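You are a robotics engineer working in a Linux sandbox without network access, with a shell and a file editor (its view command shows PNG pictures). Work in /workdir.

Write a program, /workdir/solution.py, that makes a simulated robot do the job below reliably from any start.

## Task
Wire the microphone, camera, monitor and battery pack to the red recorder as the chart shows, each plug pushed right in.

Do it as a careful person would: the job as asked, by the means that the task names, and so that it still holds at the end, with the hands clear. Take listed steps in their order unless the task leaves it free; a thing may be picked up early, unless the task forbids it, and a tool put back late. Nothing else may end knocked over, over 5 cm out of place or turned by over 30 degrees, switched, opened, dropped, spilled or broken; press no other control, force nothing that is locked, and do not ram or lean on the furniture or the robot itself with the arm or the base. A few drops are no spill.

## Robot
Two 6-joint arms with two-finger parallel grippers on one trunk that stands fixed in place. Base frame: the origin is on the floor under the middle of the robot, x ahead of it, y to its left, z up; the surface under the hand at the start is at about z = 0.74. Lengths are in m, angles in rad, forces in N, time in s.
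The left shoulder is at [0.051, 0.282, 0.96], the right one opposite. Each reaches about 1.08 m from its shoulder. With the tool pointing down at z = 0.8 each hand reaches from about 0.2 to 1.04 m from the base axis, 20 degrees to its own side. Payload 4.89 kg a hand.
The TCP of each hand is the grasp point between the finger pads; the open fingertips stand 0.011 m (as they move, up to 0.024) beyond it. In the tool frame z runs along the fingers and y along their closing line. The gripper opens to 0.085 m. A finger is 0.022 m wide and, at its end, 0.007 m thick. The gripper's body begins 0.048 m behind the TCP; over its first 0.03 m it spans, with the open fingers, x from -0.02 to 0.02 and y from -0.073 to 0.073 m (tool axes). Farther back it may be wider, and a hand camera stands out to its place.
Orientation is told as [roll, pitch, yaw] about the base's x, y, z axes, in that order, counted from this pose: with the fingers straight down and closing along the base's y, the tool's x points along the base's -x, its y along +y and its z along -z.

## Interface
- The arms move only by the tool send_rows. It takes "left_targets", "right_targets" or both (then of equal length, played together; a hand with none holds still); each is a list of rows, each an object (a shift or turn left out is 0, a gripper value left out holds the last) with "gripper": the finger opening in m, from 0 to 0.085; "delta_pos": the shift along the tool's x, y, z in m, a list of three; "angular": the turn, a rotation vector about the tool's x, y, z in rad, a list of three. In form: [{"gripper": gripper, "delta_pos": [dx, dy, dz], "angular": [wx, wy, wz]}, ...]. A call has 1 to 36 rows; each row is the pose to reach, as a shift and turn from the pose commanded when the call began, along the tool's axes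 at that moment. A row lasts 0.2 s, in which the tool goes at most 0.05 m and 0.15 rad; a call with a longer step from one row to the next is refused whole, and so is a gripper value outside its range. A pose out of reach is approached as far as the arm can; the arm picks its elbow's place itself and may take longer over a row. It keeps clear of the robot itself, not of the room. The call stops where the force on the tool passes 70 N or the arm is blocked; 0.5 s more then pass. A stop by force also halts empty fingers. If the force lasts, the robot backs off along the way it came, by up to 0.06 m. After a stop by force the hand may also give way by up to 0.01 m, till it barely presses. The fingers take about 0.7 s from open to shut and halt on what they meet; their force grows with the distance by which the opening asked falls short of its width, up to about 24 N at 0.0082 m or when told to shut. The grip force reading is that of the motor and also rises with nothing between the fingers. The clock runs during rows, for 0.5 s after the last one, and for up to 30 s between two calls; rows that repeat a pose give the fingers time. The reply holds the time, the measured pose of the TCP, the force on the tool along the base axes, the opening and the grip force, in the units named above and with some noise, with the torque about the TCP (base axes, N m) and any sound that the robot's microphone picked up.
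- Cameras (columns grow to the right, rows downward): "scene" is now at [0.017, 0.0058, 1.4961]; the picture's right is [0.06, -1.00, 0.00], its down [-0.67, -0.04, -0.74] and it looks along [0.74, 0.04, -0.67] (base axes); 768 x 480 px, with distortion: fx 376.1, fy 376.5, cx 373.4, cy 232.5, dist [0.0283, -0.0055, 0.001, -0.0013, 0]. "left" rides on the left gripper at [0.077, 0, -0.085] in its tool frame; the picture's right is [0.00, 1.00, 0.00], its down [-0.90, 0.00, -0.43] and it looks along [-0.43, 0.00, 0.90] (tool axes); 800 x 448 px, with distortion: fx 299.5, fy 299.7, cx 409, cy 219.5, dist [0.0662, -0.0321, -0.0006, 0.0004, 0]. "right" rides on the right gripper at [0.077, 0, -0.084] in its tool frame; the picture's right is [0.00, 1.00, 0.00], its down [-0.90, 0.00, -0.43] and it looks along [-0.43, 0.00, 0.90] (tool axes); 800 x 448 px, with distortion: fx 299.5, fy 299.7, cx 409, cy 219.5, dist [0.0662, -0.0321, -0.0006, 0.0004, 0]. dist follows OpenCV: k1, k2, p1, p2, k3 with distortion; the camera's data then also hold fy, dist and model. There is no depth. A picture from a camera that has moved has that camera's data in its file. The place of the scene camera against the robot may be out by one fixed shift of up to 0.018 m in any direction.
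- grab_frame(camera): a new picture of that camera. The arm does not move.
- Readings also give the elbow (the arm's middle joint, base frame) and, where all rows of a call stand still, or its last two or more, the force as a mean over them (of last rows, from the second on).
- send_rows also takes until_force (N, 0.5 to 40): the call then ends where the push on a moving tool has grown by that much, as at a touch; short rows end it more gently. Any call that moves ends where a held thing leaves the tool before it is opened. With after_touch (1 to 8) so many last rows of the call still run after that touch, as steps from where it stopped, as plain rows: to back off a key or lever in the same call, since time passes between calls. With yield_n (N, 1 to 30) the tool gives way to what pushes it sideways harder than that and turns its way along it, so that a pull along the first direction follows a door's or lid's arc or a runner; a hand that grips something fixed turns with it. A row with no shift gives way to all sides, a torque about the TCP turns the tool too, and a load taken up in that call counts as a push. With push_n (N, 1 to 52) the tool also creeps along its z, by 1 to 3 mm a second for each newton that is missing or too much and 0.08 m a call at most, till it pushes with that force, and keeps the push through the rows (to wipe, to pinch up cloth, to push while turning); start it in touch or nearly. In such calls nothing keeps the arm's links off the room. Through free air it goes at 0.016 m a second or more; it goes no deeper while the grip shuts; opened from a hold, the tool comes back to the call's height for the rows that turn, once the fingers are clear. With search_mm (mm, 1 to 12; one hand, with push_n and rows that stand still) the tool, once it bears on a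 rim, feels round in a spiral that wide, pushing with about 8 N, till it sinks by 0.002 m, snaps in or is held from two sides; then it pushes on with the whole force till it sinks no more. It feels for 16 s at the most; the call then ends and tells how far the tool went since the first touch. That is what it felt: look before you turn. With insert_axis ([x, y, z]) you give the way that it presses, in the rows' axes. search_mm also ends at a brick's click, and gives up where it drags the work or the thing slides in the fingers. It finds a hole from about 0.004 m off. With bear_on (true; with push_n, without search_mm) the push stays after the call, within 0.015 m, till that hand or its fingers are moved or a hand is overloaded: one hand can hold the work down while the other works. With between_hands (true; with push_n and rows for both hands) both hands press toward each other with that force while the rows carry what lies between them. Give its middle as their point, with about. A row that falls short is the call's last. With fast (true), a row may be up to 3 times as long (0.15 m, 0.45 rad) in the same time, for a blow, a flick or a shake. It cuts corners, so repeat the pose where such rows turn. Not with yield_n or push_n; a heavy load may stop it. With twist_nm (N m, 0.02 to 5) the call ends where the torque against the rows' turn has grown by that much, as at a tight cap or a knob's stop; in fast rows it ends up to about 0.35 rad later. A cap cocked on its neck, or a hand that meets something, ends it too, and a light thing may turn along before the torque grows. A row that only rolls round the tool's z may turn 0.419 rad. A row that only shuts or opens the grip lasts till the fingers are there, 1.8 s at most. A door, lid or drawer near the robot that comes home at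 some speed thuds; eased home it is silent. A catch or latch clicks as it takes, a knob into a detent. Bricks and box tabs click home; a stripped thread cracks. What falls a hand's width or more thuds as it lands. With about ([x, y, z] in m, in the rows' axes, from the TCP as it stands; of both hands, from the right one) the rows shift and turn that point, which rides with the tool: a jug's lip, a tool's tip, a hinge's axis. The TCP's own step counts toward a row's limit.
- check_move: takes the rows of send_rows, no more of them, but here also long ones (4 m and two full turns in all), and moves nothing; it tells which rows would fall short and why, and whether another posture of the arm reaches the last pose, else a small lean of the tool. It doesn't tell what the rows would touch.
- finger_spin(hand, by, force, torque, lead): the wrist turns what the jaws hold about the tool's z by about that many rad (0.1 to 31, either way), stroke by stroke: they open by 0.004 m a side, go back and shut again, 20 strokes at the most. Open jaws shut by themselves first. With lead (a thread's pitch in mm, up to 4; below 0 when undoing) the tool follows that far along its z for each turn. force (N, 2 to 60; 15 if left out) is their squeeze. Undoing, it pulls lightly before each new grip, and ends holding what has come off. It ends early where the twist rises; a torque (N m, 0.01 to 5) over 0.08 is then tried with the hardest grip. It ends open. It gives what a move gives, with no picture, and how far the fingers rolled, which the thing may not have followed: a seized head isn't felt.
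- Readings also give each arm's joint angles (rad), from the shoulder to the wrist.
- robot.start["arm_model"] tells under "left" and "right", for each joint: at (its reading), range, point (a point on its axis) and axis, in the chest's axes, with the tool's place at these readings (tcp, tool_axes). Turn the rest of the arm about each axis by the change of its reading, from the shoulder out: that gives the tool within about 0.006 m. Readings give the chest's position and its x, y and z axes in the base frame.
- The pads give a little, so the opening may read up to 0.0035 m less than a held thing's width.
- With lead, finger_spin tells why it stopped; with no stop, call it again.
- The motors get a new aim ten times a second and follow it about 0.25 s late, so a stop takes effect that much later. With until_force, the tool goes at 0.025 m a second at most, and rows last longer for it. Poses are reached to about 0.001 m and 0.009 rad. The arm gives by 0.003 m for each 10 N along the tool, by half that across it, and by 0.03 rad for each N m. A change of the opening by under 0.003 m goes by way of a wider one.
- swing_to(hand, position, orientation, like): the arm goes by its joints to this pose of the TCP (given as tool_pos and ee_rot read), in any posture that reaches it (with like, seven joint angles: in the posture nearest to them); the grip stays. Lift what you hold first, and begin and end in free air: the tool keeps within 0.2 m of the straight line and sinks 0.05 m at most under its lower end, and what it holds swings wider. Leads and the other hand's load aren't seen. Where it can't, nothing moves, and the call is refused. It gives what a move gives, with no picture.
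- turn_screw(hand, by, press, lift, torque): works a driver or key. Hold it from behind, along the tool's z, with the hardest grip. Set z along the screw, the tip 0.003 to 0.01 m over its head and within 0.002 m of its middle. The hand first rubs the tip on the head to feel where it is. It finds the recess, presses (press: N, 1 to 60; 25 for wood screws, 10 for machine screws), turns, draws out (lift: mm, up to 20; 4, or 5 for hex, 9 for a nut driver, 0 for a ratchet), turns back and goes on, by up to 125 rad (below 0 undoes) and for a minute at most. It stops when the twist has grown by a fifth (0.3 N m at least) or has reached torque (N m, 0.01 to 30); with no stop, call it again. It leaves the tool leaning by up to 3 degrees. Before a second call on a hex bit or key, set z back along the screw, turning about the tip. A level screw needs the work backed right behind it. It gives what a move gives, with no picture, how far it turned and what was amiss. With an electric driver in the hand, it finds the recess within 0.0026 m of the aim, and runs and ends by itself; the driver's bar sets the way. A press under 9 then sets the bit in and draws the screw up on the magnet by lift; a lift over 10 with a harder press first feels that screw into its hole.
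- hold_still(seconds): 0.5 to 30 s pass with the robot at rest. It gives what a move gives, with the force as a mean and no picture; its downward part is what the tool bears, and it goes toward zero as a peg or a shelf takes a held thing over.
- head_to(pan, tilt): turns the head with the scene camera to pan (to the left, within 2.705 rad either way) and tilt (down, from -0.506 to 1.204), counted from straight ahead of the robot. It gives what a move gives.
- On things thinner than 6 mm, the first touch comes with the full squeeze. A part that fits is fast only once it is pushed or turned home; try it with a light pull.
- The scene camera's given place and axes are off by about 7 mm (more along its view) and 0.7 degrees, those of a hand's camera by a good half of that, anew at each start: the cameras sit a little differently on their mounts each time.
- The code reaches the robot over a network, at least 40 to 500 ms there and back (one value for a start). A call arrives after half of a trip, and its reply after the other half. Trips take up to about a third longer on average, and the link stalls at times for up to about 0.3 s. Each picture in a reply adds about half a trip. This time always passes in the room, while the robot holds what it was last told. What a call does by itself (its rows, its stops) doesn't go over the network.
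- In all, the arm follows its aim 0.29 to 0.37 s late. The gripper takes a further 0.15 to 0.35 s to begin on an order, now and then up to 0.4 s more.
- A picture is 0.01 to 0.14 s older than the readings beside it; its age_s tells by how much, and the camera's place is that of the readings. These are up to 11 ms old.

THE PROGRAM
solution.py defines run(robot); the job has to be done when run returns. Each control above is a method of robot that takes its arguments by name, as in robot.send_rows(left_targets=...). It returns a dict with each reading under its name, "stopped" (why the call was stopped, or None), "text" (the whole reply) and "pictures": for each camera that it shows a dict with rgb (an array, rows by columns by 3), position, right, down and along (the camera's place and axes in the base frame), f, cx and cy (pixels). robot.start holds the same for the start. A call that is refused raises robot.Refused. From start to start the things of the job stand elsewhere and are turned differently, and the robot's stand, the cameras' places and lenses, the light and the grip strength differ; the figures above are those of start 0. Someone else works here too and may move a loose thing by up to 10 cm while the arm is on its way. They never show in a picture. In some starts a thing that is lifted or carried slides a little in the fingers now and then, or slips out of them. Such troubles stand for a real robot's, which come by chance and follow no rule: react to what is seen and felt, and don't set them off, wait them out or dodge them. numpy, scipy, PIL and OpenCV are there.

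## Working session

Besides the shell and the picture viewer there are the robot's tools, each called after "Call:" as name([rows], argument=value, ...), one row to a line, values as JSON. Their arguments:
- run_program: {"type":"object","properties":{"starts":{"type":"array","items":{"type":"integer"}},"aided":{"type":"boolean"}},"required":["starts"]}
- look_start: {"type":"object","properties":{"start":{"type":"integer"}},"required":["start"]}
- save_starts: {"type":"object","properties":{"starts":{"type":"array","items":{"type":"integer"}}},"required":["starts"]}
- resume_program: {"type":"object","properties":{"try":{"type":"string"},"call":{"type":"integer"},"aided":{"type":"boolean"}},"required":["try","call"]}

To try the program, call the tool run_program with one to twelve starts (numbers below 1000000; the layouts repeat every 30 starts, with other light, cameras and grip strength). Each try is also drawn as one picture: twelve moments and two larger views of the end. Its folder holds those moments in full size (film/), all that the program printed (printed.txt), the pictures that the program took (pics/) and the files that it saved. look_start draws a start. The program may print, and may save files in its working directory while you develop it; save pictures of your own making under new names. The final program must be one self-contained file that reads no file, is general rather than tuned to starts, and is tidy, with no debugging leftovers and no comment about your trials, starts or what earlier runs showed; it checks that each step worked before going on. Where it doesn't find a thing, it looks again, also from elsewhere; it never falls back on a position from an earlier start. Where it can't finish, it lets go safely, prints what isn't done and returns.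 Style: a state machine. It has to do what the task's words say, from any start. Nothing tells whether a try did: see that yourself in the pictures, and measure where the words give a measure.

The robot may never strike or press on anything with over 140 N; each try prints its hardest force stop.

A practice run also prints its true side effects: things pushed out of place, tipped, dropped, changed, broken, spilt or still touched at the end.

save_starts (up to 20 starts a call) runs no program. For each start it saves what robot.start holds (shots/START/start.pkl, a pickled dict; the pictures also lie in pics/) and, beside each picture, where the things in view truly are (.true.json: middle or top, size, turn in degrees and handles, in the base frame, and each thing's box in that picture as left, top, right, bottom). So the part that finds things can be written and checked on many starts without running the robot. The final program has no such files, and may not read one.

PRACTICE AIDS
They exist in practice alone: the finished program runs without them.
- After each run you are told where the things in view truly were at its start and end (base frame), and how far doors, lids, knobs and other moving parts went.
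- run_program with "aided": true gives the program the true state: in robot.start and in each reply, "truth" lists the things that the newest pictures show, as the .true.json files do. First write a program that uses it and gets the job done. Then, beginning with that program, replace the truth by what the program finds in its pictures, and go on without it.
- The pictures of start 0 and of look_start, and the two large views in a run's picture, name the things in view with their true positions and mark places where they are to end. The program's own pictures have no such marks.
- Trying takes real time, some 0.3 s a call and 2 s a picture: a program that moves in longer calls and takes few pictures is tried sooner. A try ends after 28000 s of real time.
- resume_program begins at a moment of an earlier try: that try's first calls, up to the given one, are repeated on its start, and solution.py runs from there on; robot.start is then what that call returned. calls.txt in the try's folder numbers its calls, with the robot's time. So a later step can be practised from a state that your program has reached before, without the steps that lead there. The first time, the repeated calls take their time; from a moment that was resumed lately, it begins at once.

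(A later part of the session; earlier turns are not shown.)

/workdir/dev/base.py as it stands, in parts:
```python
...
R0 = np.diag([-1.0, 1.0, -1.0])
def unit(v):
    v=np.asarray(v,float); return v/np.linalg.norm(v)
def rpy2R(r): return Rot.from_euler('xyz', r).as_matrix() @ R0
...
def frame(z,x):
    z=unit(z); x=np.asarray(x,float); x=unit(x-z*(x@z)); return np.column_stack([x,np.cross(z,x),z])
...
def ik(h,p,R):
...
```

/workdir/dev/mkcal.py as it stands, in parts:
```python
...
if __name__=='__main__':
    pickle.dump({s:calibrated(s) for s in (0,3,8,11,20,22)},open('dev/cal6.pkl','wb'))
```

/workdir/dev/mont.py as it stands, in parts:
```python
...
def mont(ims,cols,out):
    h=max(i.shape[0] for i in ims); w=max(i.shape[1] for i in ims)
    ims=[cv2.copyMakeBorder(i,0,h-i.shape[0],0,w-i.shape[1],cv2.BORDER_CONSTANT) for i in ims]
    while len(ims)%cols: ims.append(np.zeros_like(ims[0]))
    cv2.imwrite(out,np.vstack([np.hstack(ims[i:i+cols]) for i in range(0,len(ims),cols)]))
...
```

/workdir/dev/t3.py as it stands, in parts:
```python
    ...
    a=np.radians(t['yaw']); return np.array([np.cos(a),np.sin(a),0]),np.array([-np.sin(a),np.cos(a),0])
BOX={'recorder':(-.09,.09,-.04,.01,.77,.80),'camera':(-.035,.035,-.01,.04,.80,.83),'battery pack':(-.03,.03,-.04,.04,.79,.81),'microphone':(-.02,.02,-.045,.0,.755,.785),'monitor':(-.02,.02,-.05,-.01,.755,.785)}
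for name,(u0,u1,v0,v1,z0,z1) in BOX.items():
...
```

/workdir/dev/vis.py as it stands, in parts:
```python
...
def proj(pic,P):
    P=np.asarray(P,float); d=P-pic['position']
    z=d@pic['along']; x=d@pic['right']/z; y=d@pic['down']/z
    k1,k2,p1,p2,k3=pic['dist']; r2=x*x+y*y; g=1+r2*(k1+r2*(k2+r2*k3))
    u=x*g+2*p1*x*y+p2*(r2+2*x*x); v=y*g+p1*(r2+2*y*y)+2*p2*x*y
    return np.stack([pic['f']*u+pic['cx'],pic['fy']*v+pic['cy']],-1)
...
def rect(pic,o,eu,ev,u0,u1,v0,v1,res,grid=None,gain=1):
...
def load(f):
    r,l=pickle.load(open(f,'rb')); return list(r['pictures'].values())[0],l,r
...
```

```bash
cd /workdir; cat > dev/t4.py <<'E'
import sys; sys.path.insert(0,'dev')
from vis import *; from mont import mont
D=pickle.load(open('dev/cal6.pkl','rb'))
def axes(t):
    a=np.radians(t['yaw']); return np.array([np.cos(a),np.sin(a),0]),np.array([-np.sin(a),np.cos(a),0])
out=[]
for name,z,s,w in [('recorder',.786,3,.11),('camera',.8195,3,.07),('battery pack',.8015,22,.05),('microphone',.768,0,.055),('monitor',.7685,0,.07),('camera',.748,3,.07)]:
    V,T=D[s]; t=[t for t in T if t['name']==name][0]; eu,ev=axes(t)
    V=sorted(V,key=lambda p:np.linalg.norm(p['position'][:2]-t['centre'][:2]))[:5]
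    ims=[rect(p,[*t['centre'][:2],z],eu,-ev,-w,w,-.065,.065,0.00033) for p in V]
    im=np.median(ims,0).astype(np.uint8); im=(255*(im/255.)**0.7).astype(np.uint8)
    for a in np.arange(-0.1,0.11,0.02):
        if abs(a)<w: x=int((a+w)/0.00033); im[::5,x]=(0,255,0); cv2.putText(im,'%d'%round(a*1000),(x+2,12),0,0.4,(0,255,255),1)
        if abs(a)<.065: x=int((a+.065)/0.00033); im[x,::5]=(0,255,0); cv2.putText(im,'%d'%round(-a*1000),(2,x-2),0,0.4,(0,255,255),1)
    out.append(im)
a=np.hstack(out[:3]); b=np.hstack(out[3:]); mont([a,b],1,'view/a.png')
E
python3 dev/t4.py
```

```text
(no output)
```

View /workdir/view/a.png

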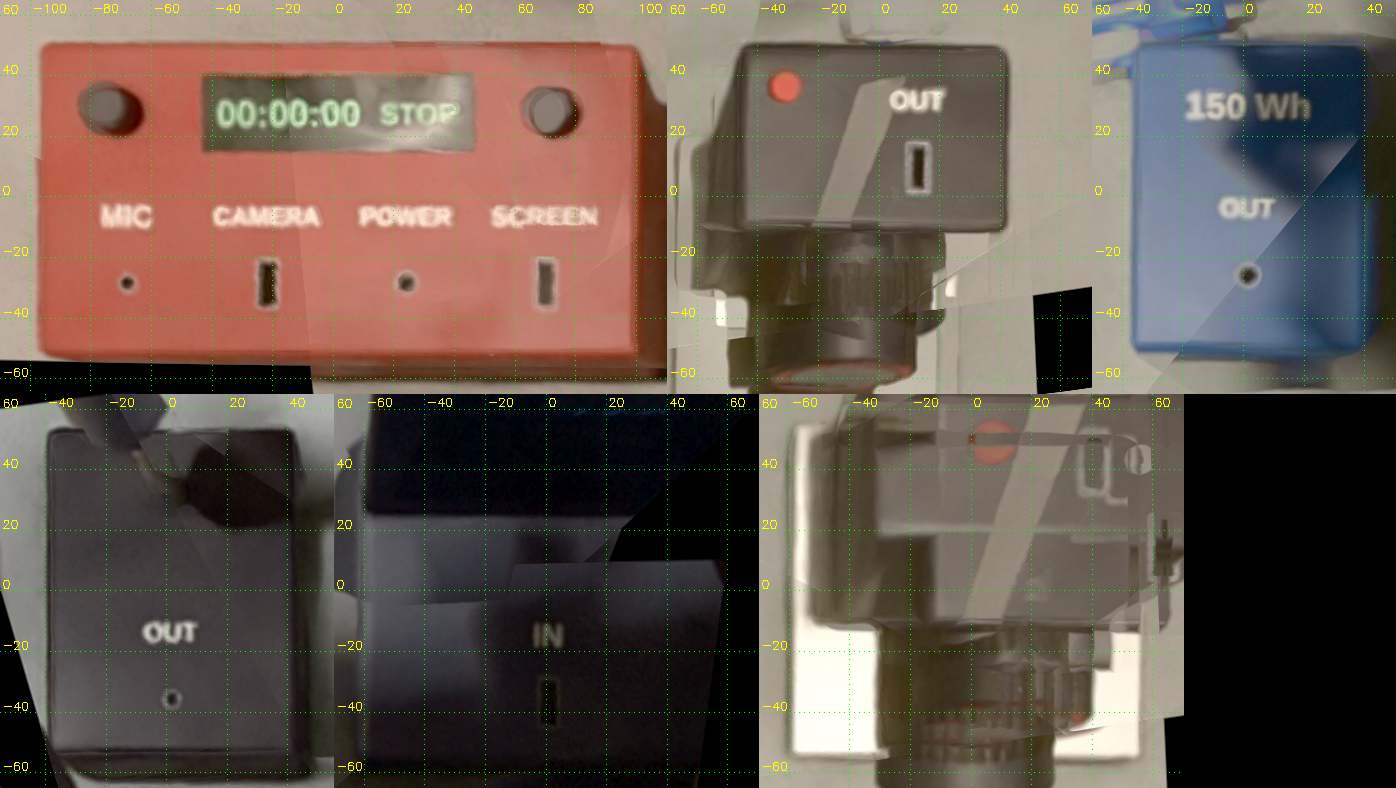

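```bash
cd /workdir; cat > dev/t5.py <<'E'
import sys; sys.path.insert(0,'dev')
from vis import *; from mont import mont
D=pickle.load(open('dev/cal6.pkl','rb'))
out=[]
for s in (20,11):
  V,T=D[s]
  for i in (3,9):
    out.append(rect(V[i],[0,0,0.74],[0,1,0],[1,0,0],-0.1 if i==3 else -0.75,0.65 if i==3 else 0.0,0.75,1.25,0.001,0.05,gain=1.4))
mont(out,2,'view/a.png')
E
python3 dev/t5.py
```

```text
(no output)
```

View /workdir/view/a.png

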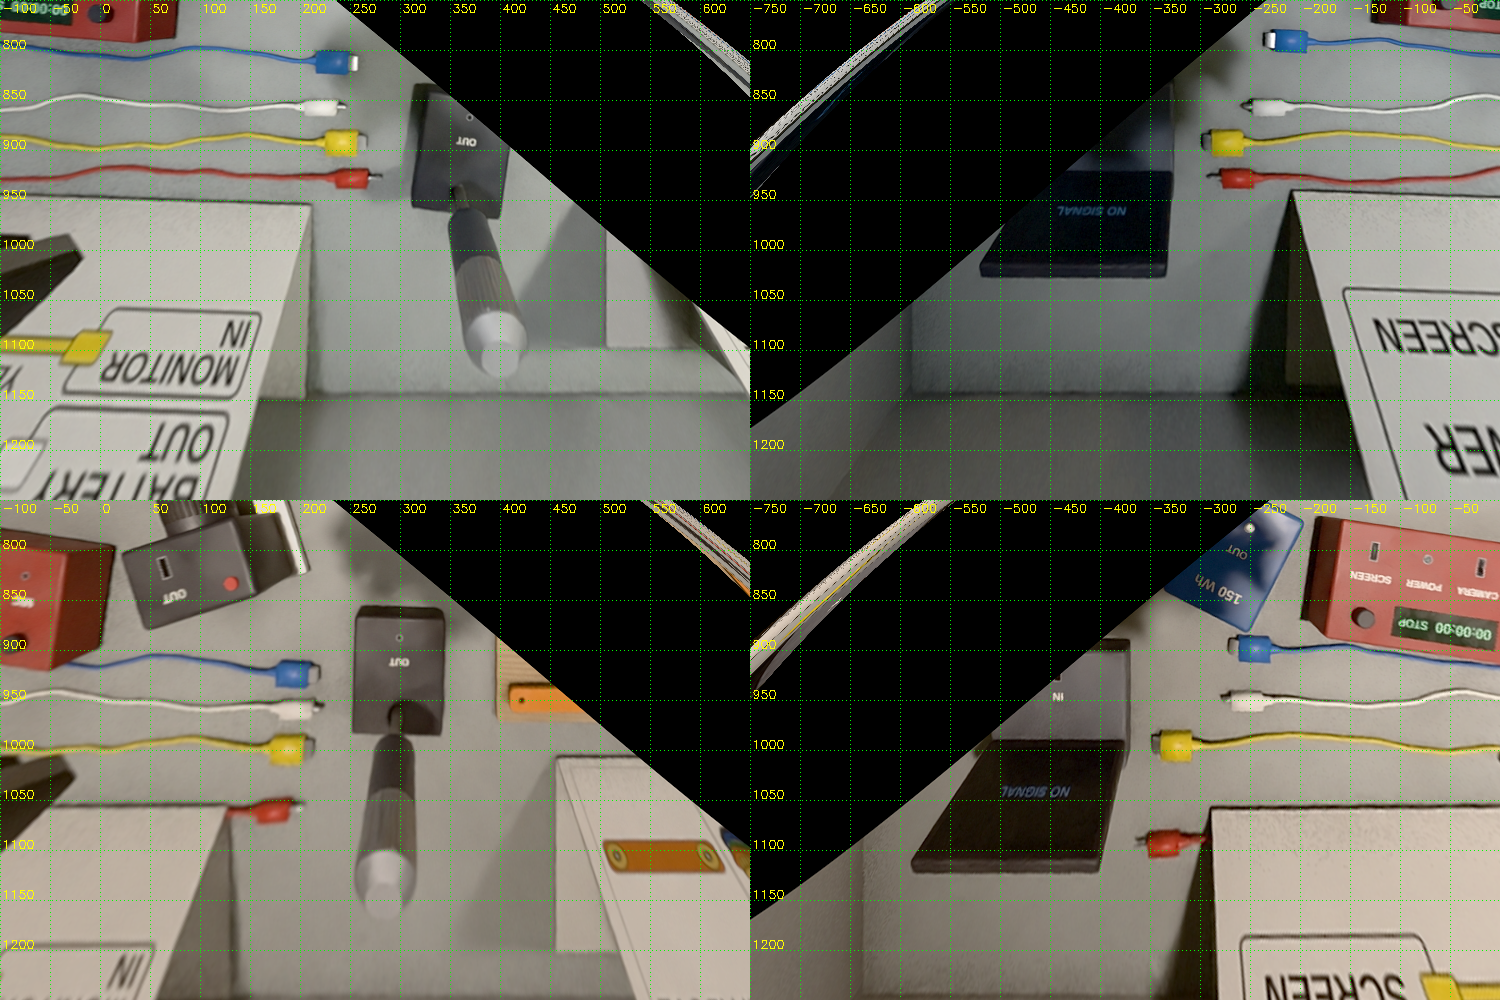

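```bash
cd /workdir; cat > dev/ex.py <<'E'
np.set_printoptions(precision=4,suppress=True,linewidth=160)
UP=np.array([0,0,1.])
SOCK={'MIC':('recorder',-.069,-.028,.7855),'CAMERA':('recorder',-.023,-.028,.7855),'POWER':('recorder',.023,-.028,.7855),'SCREEN':('recorder',.069,-.028,.7855),
 'cam':('camera',.013,.009,.8195),'bat':('battery pack',0,-.026,.8015),'mic':('microphone',0,-.036,.7675),'mon':('monitor',0,-.037,.7675)}
class X:
    def __init__(s,robot): s.r=robot; s.last=robot.start; s.T={}; s.note(robot.start)
    def note(s,r):
        for t in r.get('truth',[]):
            if 'plug' not in t['name']: s.T[t['name']]=t
        s.truth=r.get('truth',[])
    def pose(s,h): return np.array(s.last[h+'_tool_pos']), rpy2R(s.last[h+'_ee_rot'])
    def call(s,name,**kw):
        r=getattr(s.r,name)(**kw); s.note(r)
        if 'left_tool_pos' in r: s.last=r
        return r
    def go(s,h,p=None,R=None,g=None,step=0.04,fine=False,still=0,**kw):
        p0,Ra=s.pose(h); p=p0 if p is None else np.asarray(p,float); R=Ra if R is None else R
        w=Rot.from_matrix(Ra.T@R).as_rotvec(); d=Ra.T@(p-p0)
        n=int(max(1,np.ceil(np.linalg.norm(d)/step),np.ceil(np.linalg.norm(w)/0.14)))
        r=s.call('send_rows',**{h+'_targets':[dict(delta_pos=(d*min(i,n)/n).tolist(),angular=(w*min(i,n)/n).tolist(),**({} if g is None else dict(gripper=g))) for i in range(1,n+1+still)]},**kw)
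        e=s.pose(h)[0]-p
        if r['stopped'] or np.linalg.norm(e)>0.006: print('STOP',h,r['stopped'],e,r[h+'_ft_force'])
        elif fine and np.linalg.norm(e)>0.0005: return s.go(h,p,R,still=1)
        return r
    def grip(s,h,g):
        r=s.call('send_rows',**{h+'_targets':[dict(gripper=g)]}); print('grip',r[h+'_gripper_width'],r[h+'_grasp_force'],r[h+'_ft_force']); return r
    def snap(s,cam,name):
        r=s.call('grab_frame',camera=cam); pickle.dump((r,s.last),open(f'{name}.pkl','wb')); return r
    def socket(s,n):
        d,u,v,z=SOCK[n]; t=s.T[d]; a=np.radians(t['yaw']); eu=np.array([np.cos(a),np.sin(a),0]); ev=np.cross(UP,eu)
        return np.array([*t['centre'][:2],z])+u*eu+v*ev,eu,ev
    def pick(s,h,B,a,th,side,w,tag):
        th=np.radians(th); z=a*np.cos(th)-UP*np.sin(th); R=frame(z,side*a)
        F=np.array([B[0],B[1],0.741+0.011*np.cos(th)])+0.002*a; p=F-0.0235*z
        print('ik',ik(h,p,R))
        s.go(h,p+[0,0,0.2],R,g=w+0.014); s.go(h,p+[0,0,0.04],R,fine=True); s.snap(h,tag+'0'); s.go(h,p+[0,0,0.006],R,fine=True)
        s.go(h,p,R,step=0.003,until_force=4); print('at',s.pose(h)[0]-p); s.grip(h,0); s.snap(h,tag+'1')
        pm,Rm=s.pose(h); s.hold=(Rm.T@(B-pm),Rm.T@a)
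        r=s.go(h,p+[0,0,0.15],R,step=0.02,still=2); print('lift',r[h+'_gripper_width'],r[h+'_ft_force']); s.snap(h,tag+'2')
    def inspose(s,h,S,lean,tiplen):
        Bt,at=s.hold; zt=np.array([0,0,1.]); lt=unit(at*at[2]-zt)
        R=np.column_stack([-UP,lean,np.cross(-UP,lean)])@np.column_stack([at,lt,np.cross(at,lt)]).T
        return S+UP*(0.015+tiplen)-R@Bt,R
    def insert(s,h,p,R,tag,obs=None,push=15,search=4):
        s.go(h,p+UP*0.05,R); s.go(h,p+UP*0.004,R,fine=True); s.snap(h,tag+'3')
        if obs: s.snap(obs,tag+'4')
        r=s.call('send_rows',**{h+'_targets':[{}]*5},push_n=push,search_mm=search,insert_axis=(R.T@-UP).tolist())
        print({k:v for k,v in r.items() if k not in('text','truth','pictures') and not k.startswith(('left' if h=='right' else 'right','chest','head'))})
        print('depth',s.pose(h)[0]-p); s.snap(h,tag+'5')
        if obs: s.snap(obs,tag+'6')
        print([t for t in s.truth if 'plug' in t['name'] and t['tilt'] not in range(80,100)])
E
cat dev/base.py dev/ex.py > solution.py; cat >> solution.py <<'E'
def run(robot):
    b=X(robot); h='right'
    b.go('left',[0.6,0.35,1.05],R0)
    b.pick(h,np.array([0.89,-0.272,0.7465]),np.array([0,-1.,0]),45,1,0.021,'y')
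    S,eu,ev=b.socket('mon'); p,R=b.inspose(h,S,-eu,0.009); print(p,R,ik(h,p,R))
    b.go(h,[0.8,-0.28,0.92])
    Ra=b.pose(h)[1]
    b.go(h,None,Ra@Rot.from_euler('z',-1.57).as_matrix()); print(b.last['right_joint angles']); b.snap('scene','s1')
    b.go(h,None,R); print(b.last['right_joint angles']); b.snap('scene','s2')
    b.go(h,p+UP*0.15,R)
    b.insert(h,p,R,'y','scene')
    p,R=b.pose(h)
    r=b.go(h,p+UP*0.002,R,still=3); print(r['right_mean force'],b.pose(h)[0]-p)
    r=b.go(h,b.pose(h)[0]+UP*0.001,R,still=3); print(r['right_mean force'],b.pose(h)[0]-p)
    r=b.go(h,b.pose(h)[0]+UP*0.001,R,still=3); print(r['right_mean force'],b.pose(h)[0]-p)
    b.grip(h,0.04); b.go(h,b.pose(h)[0]-R[:,2]*0.06); b.snap(h,'y7'); b.go(h,b.pose(h)[0]+UP*0.1); b.snap(h,'y8'); b.snap('scene','s3')
    print([t for t in b.truth if 'yellow' in t['name']])
E
python3 - <<'E'
exec(open('/workdir/dev/base.py').read())
z=np.array([0,-1,-1.]); R=frame(z,[0,-1,0])
for k in (0,-1.57,1.57,3.14): print(k,ik('right',[0.8,-0.28,0.92],R@Rot.from_euler('z',k).as_matrix()))
E
```

```text
0 [ 0.23028247  0.86000978  0.          1.03239919  1.66800087  2.33013308
 -1.25065152]
-1.57 [ 0.23028247  0.86000978  0.          1.03239919  1.66800087  2.33013308
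 -2.82065152]
1.57 [0.23028247 0.86000978 0.         1.03239919 1.66800087 2.33013308
 0.31934848]
3.14 [0.23028247 0.86000978 0.         1.03239919 1.66800087 2.33013308
 1.88934848]
```

```bash
cd /workdir; sed -i "s/from_euler('z',-1.57)/from_euler('z',1.57)/" solution.py; cat > dev/show.sh <<'E'
#!/bin/bash
# usage: show.sh cols name1 name2 ... (pkl names from the last run)
d=${RUN:-$(ls -d /workdir/runs/* | tail -1)}; c=$1; shift
python3 - "$d" "$c" "$@" <<'P'
import sys; sys.path.insert(0,'/workdir/dev')
from vis import *; from mont import mont
ims=[]
for n in sys.argv[3:]:
    p=load(f'{sys.argv[1]}/{n}.pkl')[0]; im=p['rgb'][...,::-1]
    im=(255*(im/255.)**0.7).astype(np.uint8)
    if im.shape[0]==480: im=cv2.resize(im[110:334,190:590],None,fx=2,fy=2,interpolation=cv2.INTER_CUBIC)
    im=np.ascontiguousarray(im); cv2.putText(im,n,(5,20),0,0.6,(0,255,0),1); ims.append(im)
mont(ims,int(sys.argv[2]),'/workdir/view/a.png')
P
E
chmod +x dev/show.sh
```

```text
(no output)
```

Call:
run_program(starts=[20], aided=true)

```text
start 20: the program ran to its end; ended at 45 s after 35 calls; force stops 0; side effects: none; picture: runs/008_start20/film.png
truly, at the start (base frame, m): red lead middle [0.925, -0.005, 0.743]; red plug middle [0.925, 0.255, 0.746], turned 0.0 degrees; red plug middle [0.925, -0.265, 0.746], turned 0.0 degrees; blue lead middle [0.8, 0.012, 0.743]; blue plug middle [0.811, 0.234, 0.746], turned -3.0 degrees; blue plug middle [0.79, -0.211, 0.746], turned -3.0 degrees; white lead middle [0.855, -0.005, 0.743]; white plug middle [0.855, 0.223, 0.746], turned 0.0 degrees; white plug middle [0.855, -0.233, 0.746], turned 0.0 degrees; yellow lead middle [0.89, -0.015, 0.743]; yellow plug middle [0.89, 0.242, 0.746], turned 0.0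 degrees; yellow plug middle [0.89, -0.272, 0.746], turned 0.0 degrees; battery pack middle [0.688, -0.267, 0.771], turned -65.0 degrees; camera middle [0.663, 0.276, 0.781], turned -88.0 degrees; recorder middle [0.728, -0.02, 0.767], turned -95.0 degrees; monitor middle [0.881, -0.387, 0.795], turned -90.0 degrees
truly, at the end (base frame, m): red lead middle [0.925, -0.005, 0.743]; red plug middle [0.925, 0.255, 0.746], turned 0.0 degrees; red plug middle [0.924, -0.265, 0.746], turned 0.0 degrees; blue lead middle [0.8, 0.012, 0.743]; blue plug middle [0.811, 0.234, 0.746], turned -3.0 degrees; blue plug middle [0.79, -0.211, 0.746], turned -3.0 degrees; white lead middle [0.855, -0.005, 0.743]; white plug middle [0.855, 0.223, 0.746], turned 0.0 degrees; white plug middle [0.855, -0.233, 0.746], turned 0.0 degrees; yellow lead middle [0.917, -0.269, 0.791]; yellow plug middle [0.871, -0.057, 0.746], turned 10.0 degrees; yellow plug middle [0.845, -0.386, 0.784], turned -180.0 degrees; monitor middle [0.881, -0.387, 0.795], turned -90.0 degrees; battery pack middle [0.688, -0.267, 0.771], turned -65.0 degrees; camera middle [0.663, 0.276, 0.781], turned -88.0 degrees; thumb nut middle [0.715, 0.48, 0.753], turned -90.0 degrees
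ik [ 0.232   1.3115  0.      0.5438  1.6294  2.3298 -1.2484]
STOP right stopped in row 2 (right hand): the force on the tool changed by as much as was asked; the commanded pose now lies on the row's line, as far along as the tool got [ 0.0001 -0.0003  0.0042] [-1.4, -0.6, 0.8]
at [ 0.0001 -0.0003  0.0042]
grip 0.0206 34.6 [-0.7, 0.8, -0.3]
lift 0.0206 [0.4, 0.2, 0.0]
[ 0.8439 -0.3638  0.8059] [[ 0.0024  1.      0.    ]
 [ 0.7061 -0.0017 -0.7081]
 [-0.7081  0.0017 -0.7061]] [0.1176 1.0272 0.     1.0536 1.9636 2.3507 1.739 ]
[0.229, 0.859, 0.0, 1.031, 1.669, 2.328, 0.316]
[0.229, 0.859, 0.0, 1.033, 1.669, 2.33, 1.895]
{'stopped': 'stopped in row 5 (right hand): it sank and bears again, or is held from two sides; the commanded pose is now the measured one', 'clock': 34.7, 'right_tool_pos': [0.8448, -0.3624, 0.7973], 'right_ee_rot': [0.006, -0.843, -1.579], 'right_ft_force': [-0.6, -0.8, 1.1], 'right_mean force': [0.03, 1.02, 7.42], 'right_ft_torque': [-0.01, -0.02, 0.0], 'right_gripper_width': 0.0211, 'right_grasp_force': 35.3, 'right_joint angles': [0.131, 1.059, 0.0, 1.031, 1.943, 2.403, 1.773], 'right_elbow': [0.4247, -0.3629, 1.1695], "right joints allow a turn about the tool's z of": [1.222, -4.712], 'the right tool went since the first touch': [0.0004, 0.0017, -0.0073], 'heard': 'snap', 'stopped in row 5 (right hand)': 'it sank and bears again, or is held from two sides; the commanded pose is now the measured one'}
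depth [ 0.0009  0.0014 -0.0086]
[{'name': 'yellow plug', 'centre': [0.845, -0.386, 0.784], 'size': [0.021, 0.013, 0.049], 'yaw': -180.0, 'tilt': 2, 'foot_top_z': [0.759, 0.808]}]
[0.15, 0.12, -2.91] [ 0.     -0.0001  0.0001]
[0.66, 1.34, -5.65] [0.0002 0.0001 0.001 ]
[0.37, 1.35, -5.99] [0.0006 0.0002 0.0018]
grip 0.0393 0.0 [0.2, 1.0, -0.3]
[{'name': 'yellow lead', 'centre': [0.917, -0.269, 0.791], 'corners': [[0.875, -0.079, 0.747], [0.844, -0.386, 0.821], [0.945, -0.353, 0.845], [0.875, -0.079, 0.747]], 'top_z': 0.852}, {'name': 'yellow plug', 'centre': [0.871, -0.057, 0.746], 'size': [0.021, 0.013, 0.049], 'yaw': 10.0, 'tilt': 90, 'foot_top_z': [0.74, 0.753]}, {'name': 'yellow plug', 'centre': [0.845, -0.386, 0.784], 'size': [0.021, 0.013, 0.049], 'yaw': -180.0, 'tilt': 1, 'foot_top_z': [0.759, 0.809]}]
```

```bash
cd /workdir; head -30 $(ls -d runs/* | tail -1)/printed.txt | cut -c1-900; dev/show.sh 2 y1 y2 s2 y3 y5 y7 y8 s3
```

```text
ik [ 0.232   1.3115  0.      0.5438  1.6294  2.3298 -1.2484]
STOP right stopped in row 2 (right hand): the force on the tool changed by as much as was asked; the commanded pose now lies on the row's line, as far along as the tool got [ 0.0001 -0.0003  0.0042] [-1.4, -0.6, 0.8]
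at [ 0.0001 -0.0003  0.0042]
grip 0.0206 34.6 [-0.7, 0.8, -0.3]
lift 0.0206 [0.4, 0.2, 0.0]
[ 0.8439 -0.3638  0.8059] [[ 0.0024  1.      0.    ]
 [ 0.7061 -0.0017 -0.7081]
 [-0.7081  0.0017 -0.7061]] [0.1176 1.0272 0.     1.0536 1.9636 2.3507 1.739 ]
[0.229, 0.859, 0.0, 1.031, 1.669, 2.328, 0.316]
[0.229, 0.859, 0.0, 1.033, 1.669, 2.33, 1.895]
{'stopped': 'stopped in row 5 (right hand): it sank and bears again, or is held from two sides; the commanded pose is now the measured one', 'clock': 34.7, 'right_tool_pos': [0.8448, -0.3624, 0.7973], 'right_ee_rot': [0.006, -0.843, -1.579], 'right_ft_force': [-0.6, -0.8, 1.1], 'right_mean force': [0.03, 1.02, 7.42], 'right_ft_torque': [-0.01, -0.02, 0.0], 'right_gripper_width': 0.0211, 'right_grasp_force': 35.3, 'right_joint angles': [0.131, 1.059, 0.0, 1.031, 1.943, 2.403, 1.773], 'right_elbow': [0.4247, -0.3629, 1.1695], "right joints allow a turn about the tool's z of": [1.222, -4.712], 'the right tool went since the first touch': [0.0004, 0.0017, -0.0073], 'heard': 'snap', 'stopped in row 5 (right hand)': 'it sank and bears again, or is held from two sides; the commanded pose is now the measured one'}
depth [ 0.0009  0.0014 -0.0086]
[{'name': 'yellow plug', 'centre': [0.845, -0.386, 0.784], 'size': [0.021, 0.013, 0.049], 'yaw': -180.0, 'tilt': 2, 'foot_top_z': [0.759, 0.808]}]
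[0.15, 0.12, -2.91] [ 0.     -0.0001  0.0001]
[0.66, 1.34, -5.65] [0.0002 0.0001 0.001 ]
[0.37, 1.35, -5.99] [0.0006 0.0002 0.0018]
grip 0.0393 0.0 [0.2, 1.0, -0.3]
[{'name': 'yellow lead', 'centre': [0.917, -0.269, 0.791], 'corners': [[0.875, -0.079, 0.747], [0.844, -0.386, 0.821], [0.945, -0.353, 0.845], [0.875, -0.079, 0.747]], 'top_z': 0.852}, {'name': 'yellow plug', 'centre': [0.871, -0.057, 0.746], 'size': [0.021, 0.013, 0.049], 'yaw': 10.0, 'tilt': 90, 'foot_top_z': [0.74, 0.753]}, {'name': 'yellow plug', 'centre': [0.845, -0.386, 0.784], 'size': [0.021, 0.013, 0.049], 'yaw': -180.0, 'tilt': 1, 'foot_top_z': [0.759, 0.809]}]
```

View /workdir/view/a.png

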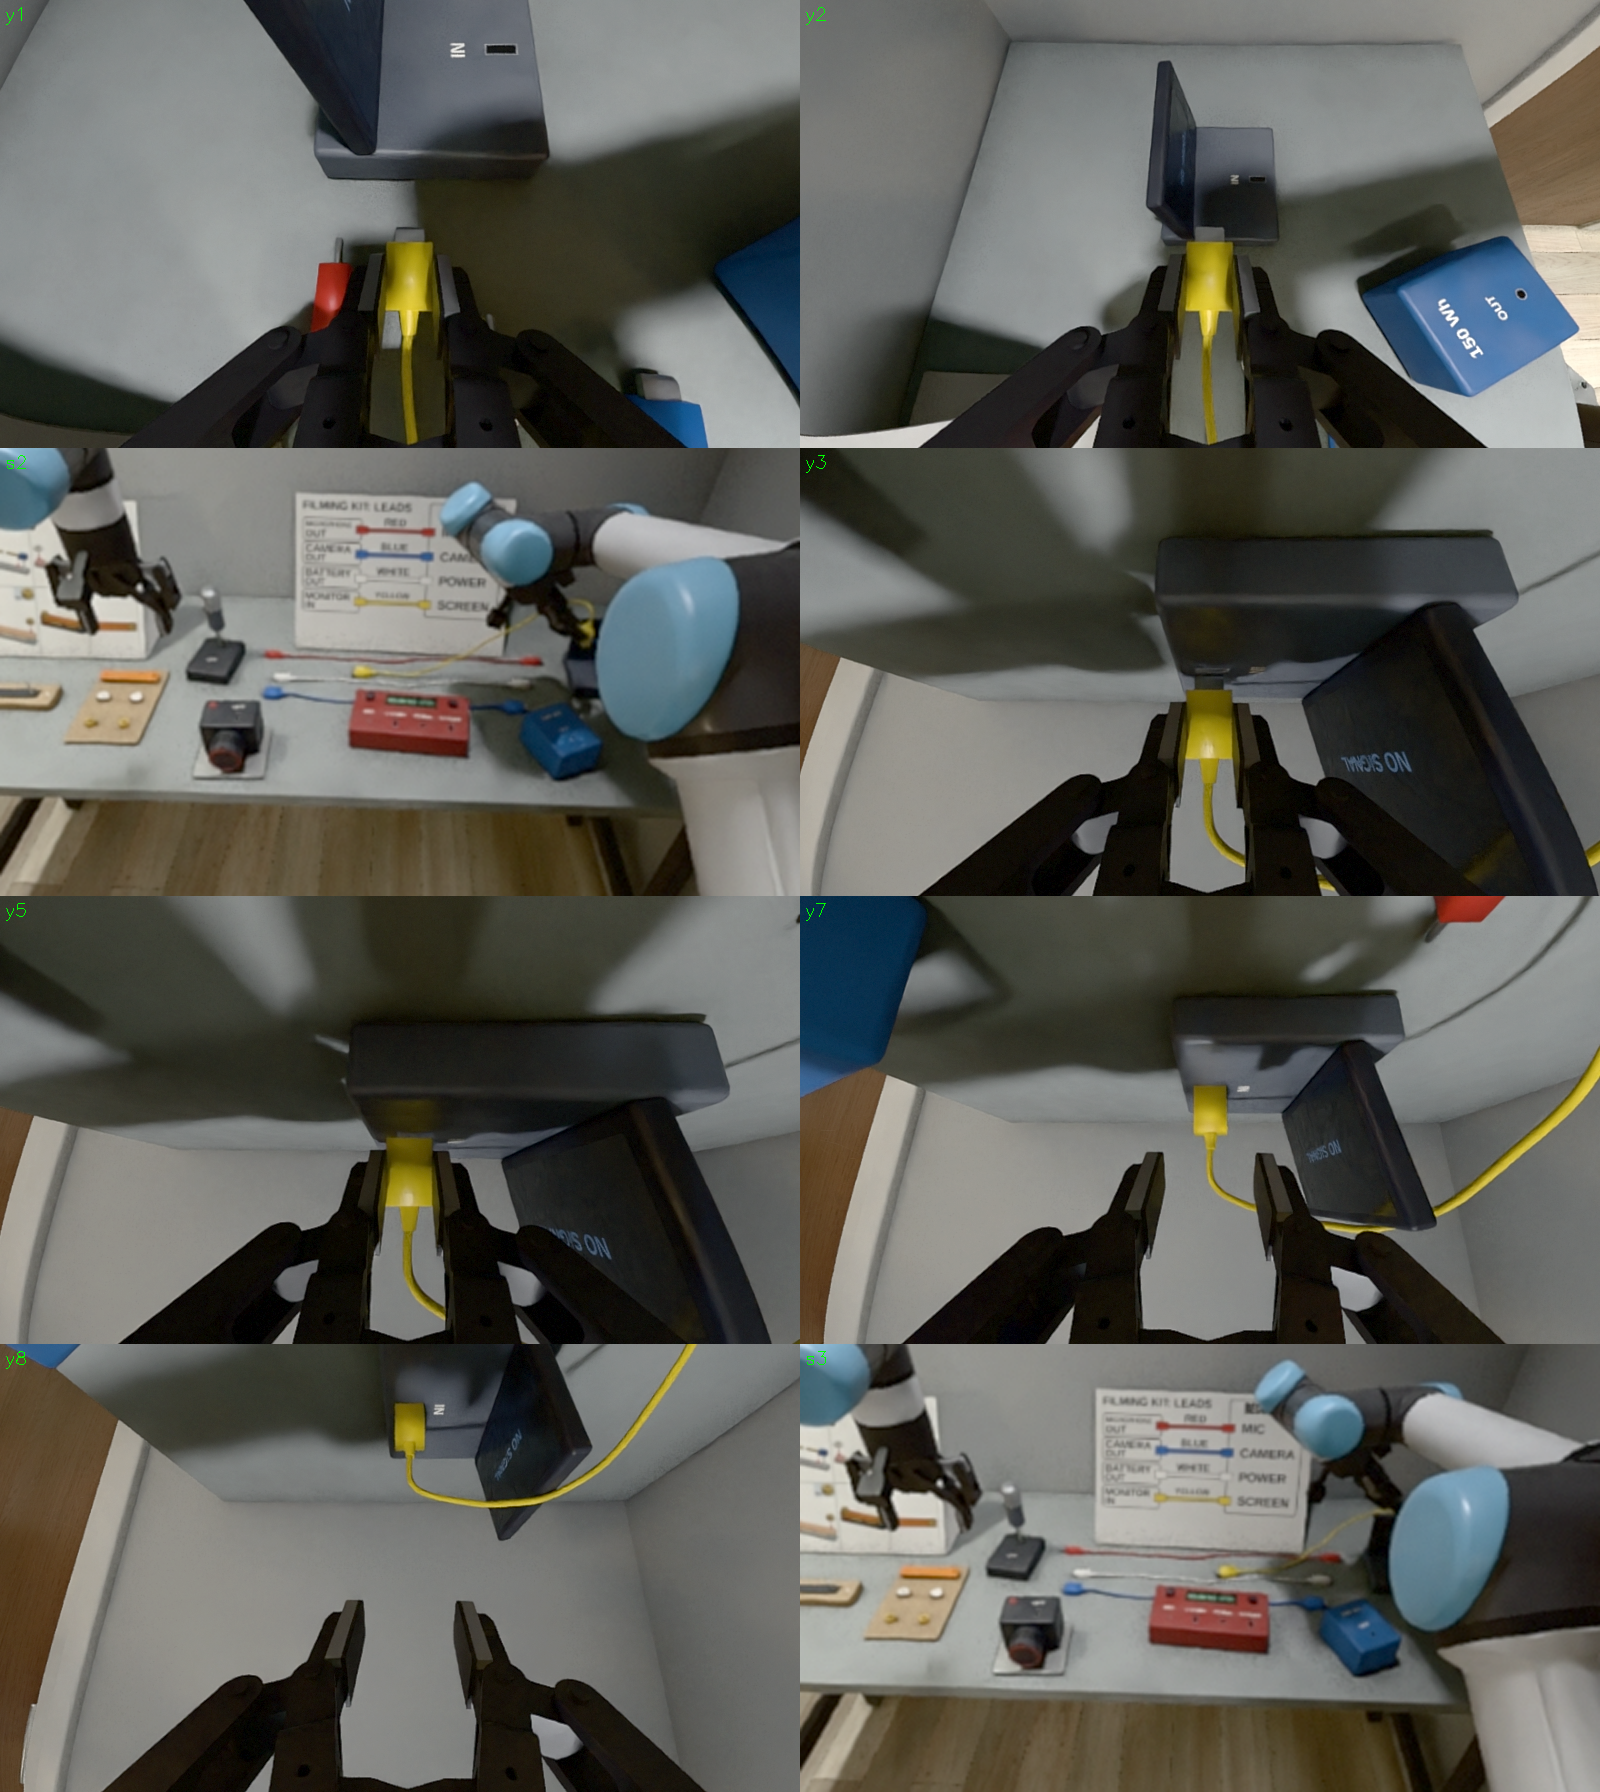

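```bash
cd /workdir; cat dev/base.py dev/ex.py > solution.py; cat >> solution.py <<'E'
def run(robot):
    b=X(robot); h='left'; t0=time.time()
    b.go('right',[0.55,-0.4,1.1],R0); b.snap('scene','s0')
    B=np.array([0.942,0.141,0.7465]); a=np.array([0.017,1.,0])
    z=unit([0.1,-0.12,-1]); R=frame(z,a); p=np.array([B[0],B[1]+0.002,0.743])-0.0235*z; print(ik(h,p,R))
    b.go(h,[0.8,0.2,1.05],R,g=0.028); b.go(h,p+[-0.05,0,0.2],R); b.go(h,p+[0,0,0.1],R,fine=True); b.snap(h,'r0'); b.go(h,p+[0,0,0.02],R,fine=True)
    b.go(h,p,R,step=0.003,until_force=4); b.grip(h,0); b.snap(h,'r1')
    for i,d in enumerate([[0,0,.02],[-.04,0,.03],[-.08,0,.05],[-.12,0.0,.08],[-.16,0,.12],[-.16,0.05,.14],[-.16,0.1,.2],[-.2,0.15,.22],[-.24,0.2,.24],[-.28,0.25,.26]]):
        r=b.go(h,p+d,R,step=0.01,still=3); print(d,r['left_mean force'],r['left_gripper_width'],r.get('heard'))
        if i in (2,4,6,8,9): b.snap('scene',f's{i}'); print([t['centre'] for t in b.truth if t['name']=='red plug'])
    print(time.time()-t0,b.last['clock'])
E
```

```text
(no output)
```

Call:
run_program(starts=[2], aided=true)

```text
start 2: the program ran to its end; ended at 43 s after 27 calls; force stops 0; side effects: red lead a is still touched; picture: runs/009_start2/film.png
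truly, at the start (base frame, m): red lead middle [0.969, -0.114, 0.745]; red plug middle [0.942, 0.143, 0.746], turned -1.0 degrees; red plug middle [0.993, -0.373, 0.746], turned 5.0 degrees; blue lead middle [0.814, -0.131, 0.743]; blue plug middle [0.817, 0.092, 0.746], turned -1.0 degrees; blue plug middle [0.81, -0.353, 0.746], turned -1.0 degrees; white lead middle [0.855, -0.105, 0.743]; white plug middle [0.855, 0.123, 0.746], turned 0.0 degrees; white plug middle [0.855, -0.333, 0.746], turned 0.0 degrees; yellow lead middle [0.887, -0.13, 0.743]; yellow plug middle [0.889, 0.128, 0.746], turned 0.0 degrees; yellow plug middle [0.887, -0.387, 0.746], turned 0.0 degrees; camera middle [0.706, 0.127, 0.781], turned -115.0 degrees; battery pack middle [0.727, -0.373, 0.771], turned -85.0 degrees; thumb nut middle [0.715, 0.38, 0.753], turned -90.0 degrees; microphone middle [0.86, 0.257, 0.82], turned -98.0 degrees
truly, at the end (base frame, m): red lead middle [0.603, 0.211, 0.929]; red plug middle [0.661, 0.394, 1.006], turned -1.0 degrees; red plug middle [0.482, 0.016, 0.907], turned 33.0 degrees; blue lead middle [0.807, -0.13, 0.743]; blue plug middle [0.781, 0.09, 0.746], turned 19.0 degrees; blue plug middle [0.81, -0.353, 0.746], turned -1.0 degrees; white lead middle [0.822, -0.106, 0.743]; white plug middle [0.79, 0.118, 0.746], turned 15.0 degrees; white plug middle [0.852, -0.33, 0.746], turned 21.0 degrees; yellow lead middle [0.835, -0.124, 0.743]; yellow plug middle [0.805, 0.13, 0.746], turned 14.0 degrees; yellow plug middle [0.884, -0.371, 0.746], turned 21.0 degrees; wiring chart middle [0.716, 0.127, 0.986], turned -138.0 degrees; thumb nut middle [0.715, 0.38, 0.753], turned -90.0 degrees; thumb nut middle [0.715, 0.44, 0.753], turned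 -90.0 degrees; white spacer middle [0.78, 0.38, 0.757], turned -90.0 degrees
[ 0.1283  1.2437  0.      0.5919  1.9497  1.4657 -1.4594]
grip 0.0132 25.4 [0.7, 0.9, 1.0]
[0, 0, 0.02] [0.06, -1.18, -0.61] 0.0125 None
[-0.04, 0, 0.03] [7.77, 1.3, 4.39] 0.0125 None
[-0.08, 0, 0.05] [4.14, -2.32, -0.18] 0.0125 None
[[0.86, 0.14, 0.793], [0.99, -0.345, 0.747]]
[-0.12, 0.0, 0.08] [-0.06, -0.26, -0.64] 0.0125 None
[-0.16, 0, 0.12] [0.04, -0.32, -1.4] 0.0125 None
[[0.78, 0.142, 0.866], [0.938, -0.261, 0.746]]
[-0.16, 0.05, 0.14] [0.37, -0.45, -0.99] 0.0125 None
[-0.16, 0.1, 0.2] [0.68, -1.82, -1.3] 0.0133 None
[[0.782, 0.242, 0.945], [0.887, -0.22, 0.799]]
[-0.2, 0.15, 0.22] [0.93, -4.31, -2.14] 0.0133 None
[-0.24, 0.2, 0.24] [0.35, -1.74, -1.62] 0.0133 None
[[0.7, 0.343, 0.989], [0.585, -0.099, 0.872]]
[-0.28, 0.25, 0.26] [-0.08, -1.25, -1.52] 0.0133 None
[[0.661, 0.394, 1.006], [0.482, 0.016, 0.907]]
142.37642860412598 42.6
```

```bash
cd /workdir; dev/show.sh 2 s0 r0 s2 s4 s6 s9
```

```text
(no output)
```

View /workdir/view/a.png

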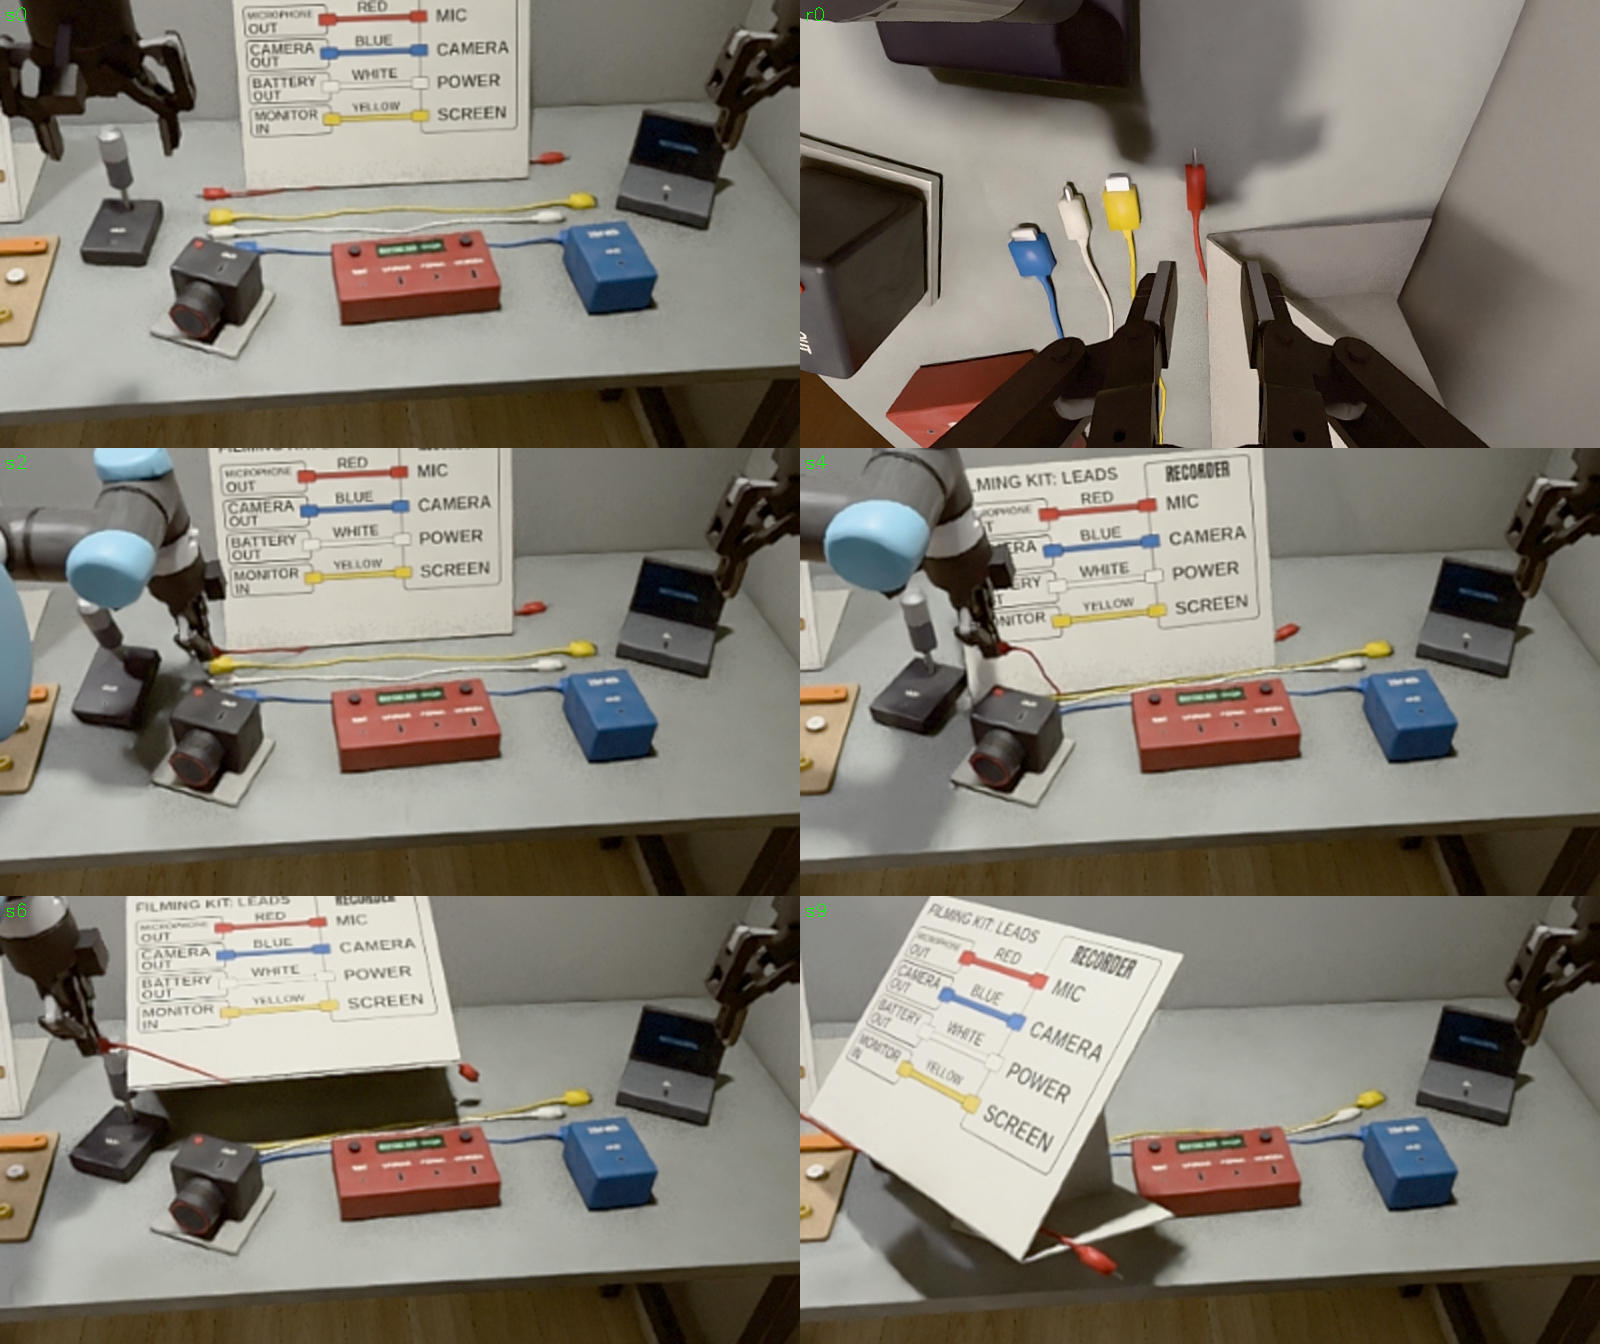

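```bash
cd /workdir; cat > dev/t6.py <<'E'
import sys; sys.path.insert(0,'dev')
from vis import *; from mont import mont
D=pickle.load(open('dev/cal6.pkl','rb'))
out=[]
for s,x in ((22,0.99),(8,1.0),(11,1.06)):
  V,T=D[s]
  a=rect(V[1],[0,0,0.743],[0,1,0],[1,0,0],-0.05,0.35,x-0.05,x+0.05,0.0005,gain=1.3)
  b=rect(V[7],[0,0,0.743],[0,1,0],[1,0,0],-0.45,-0.05,x-0.05,x+0.05,0.0005,gain=1.3)
  out.append(np.hstack([b[:200],a[:200]]))
p=load('runs/009_start2/s9.pkl')[0]; a=cv2.resize(p['rgb'][220:320,180:400,::-1],None,fx=3.6,fy=3.6,interpolation=cv2.INTER_CUBIC)
p=load('runs/009_start2/r1.pkl')[0]; b=p['rgb'][88:448,:,::-1]
out.append(np.hstack([a,b]))
mont(out,1,'view/a.png')
E
python3 dev/t6.py
```

```text
(no output)
```

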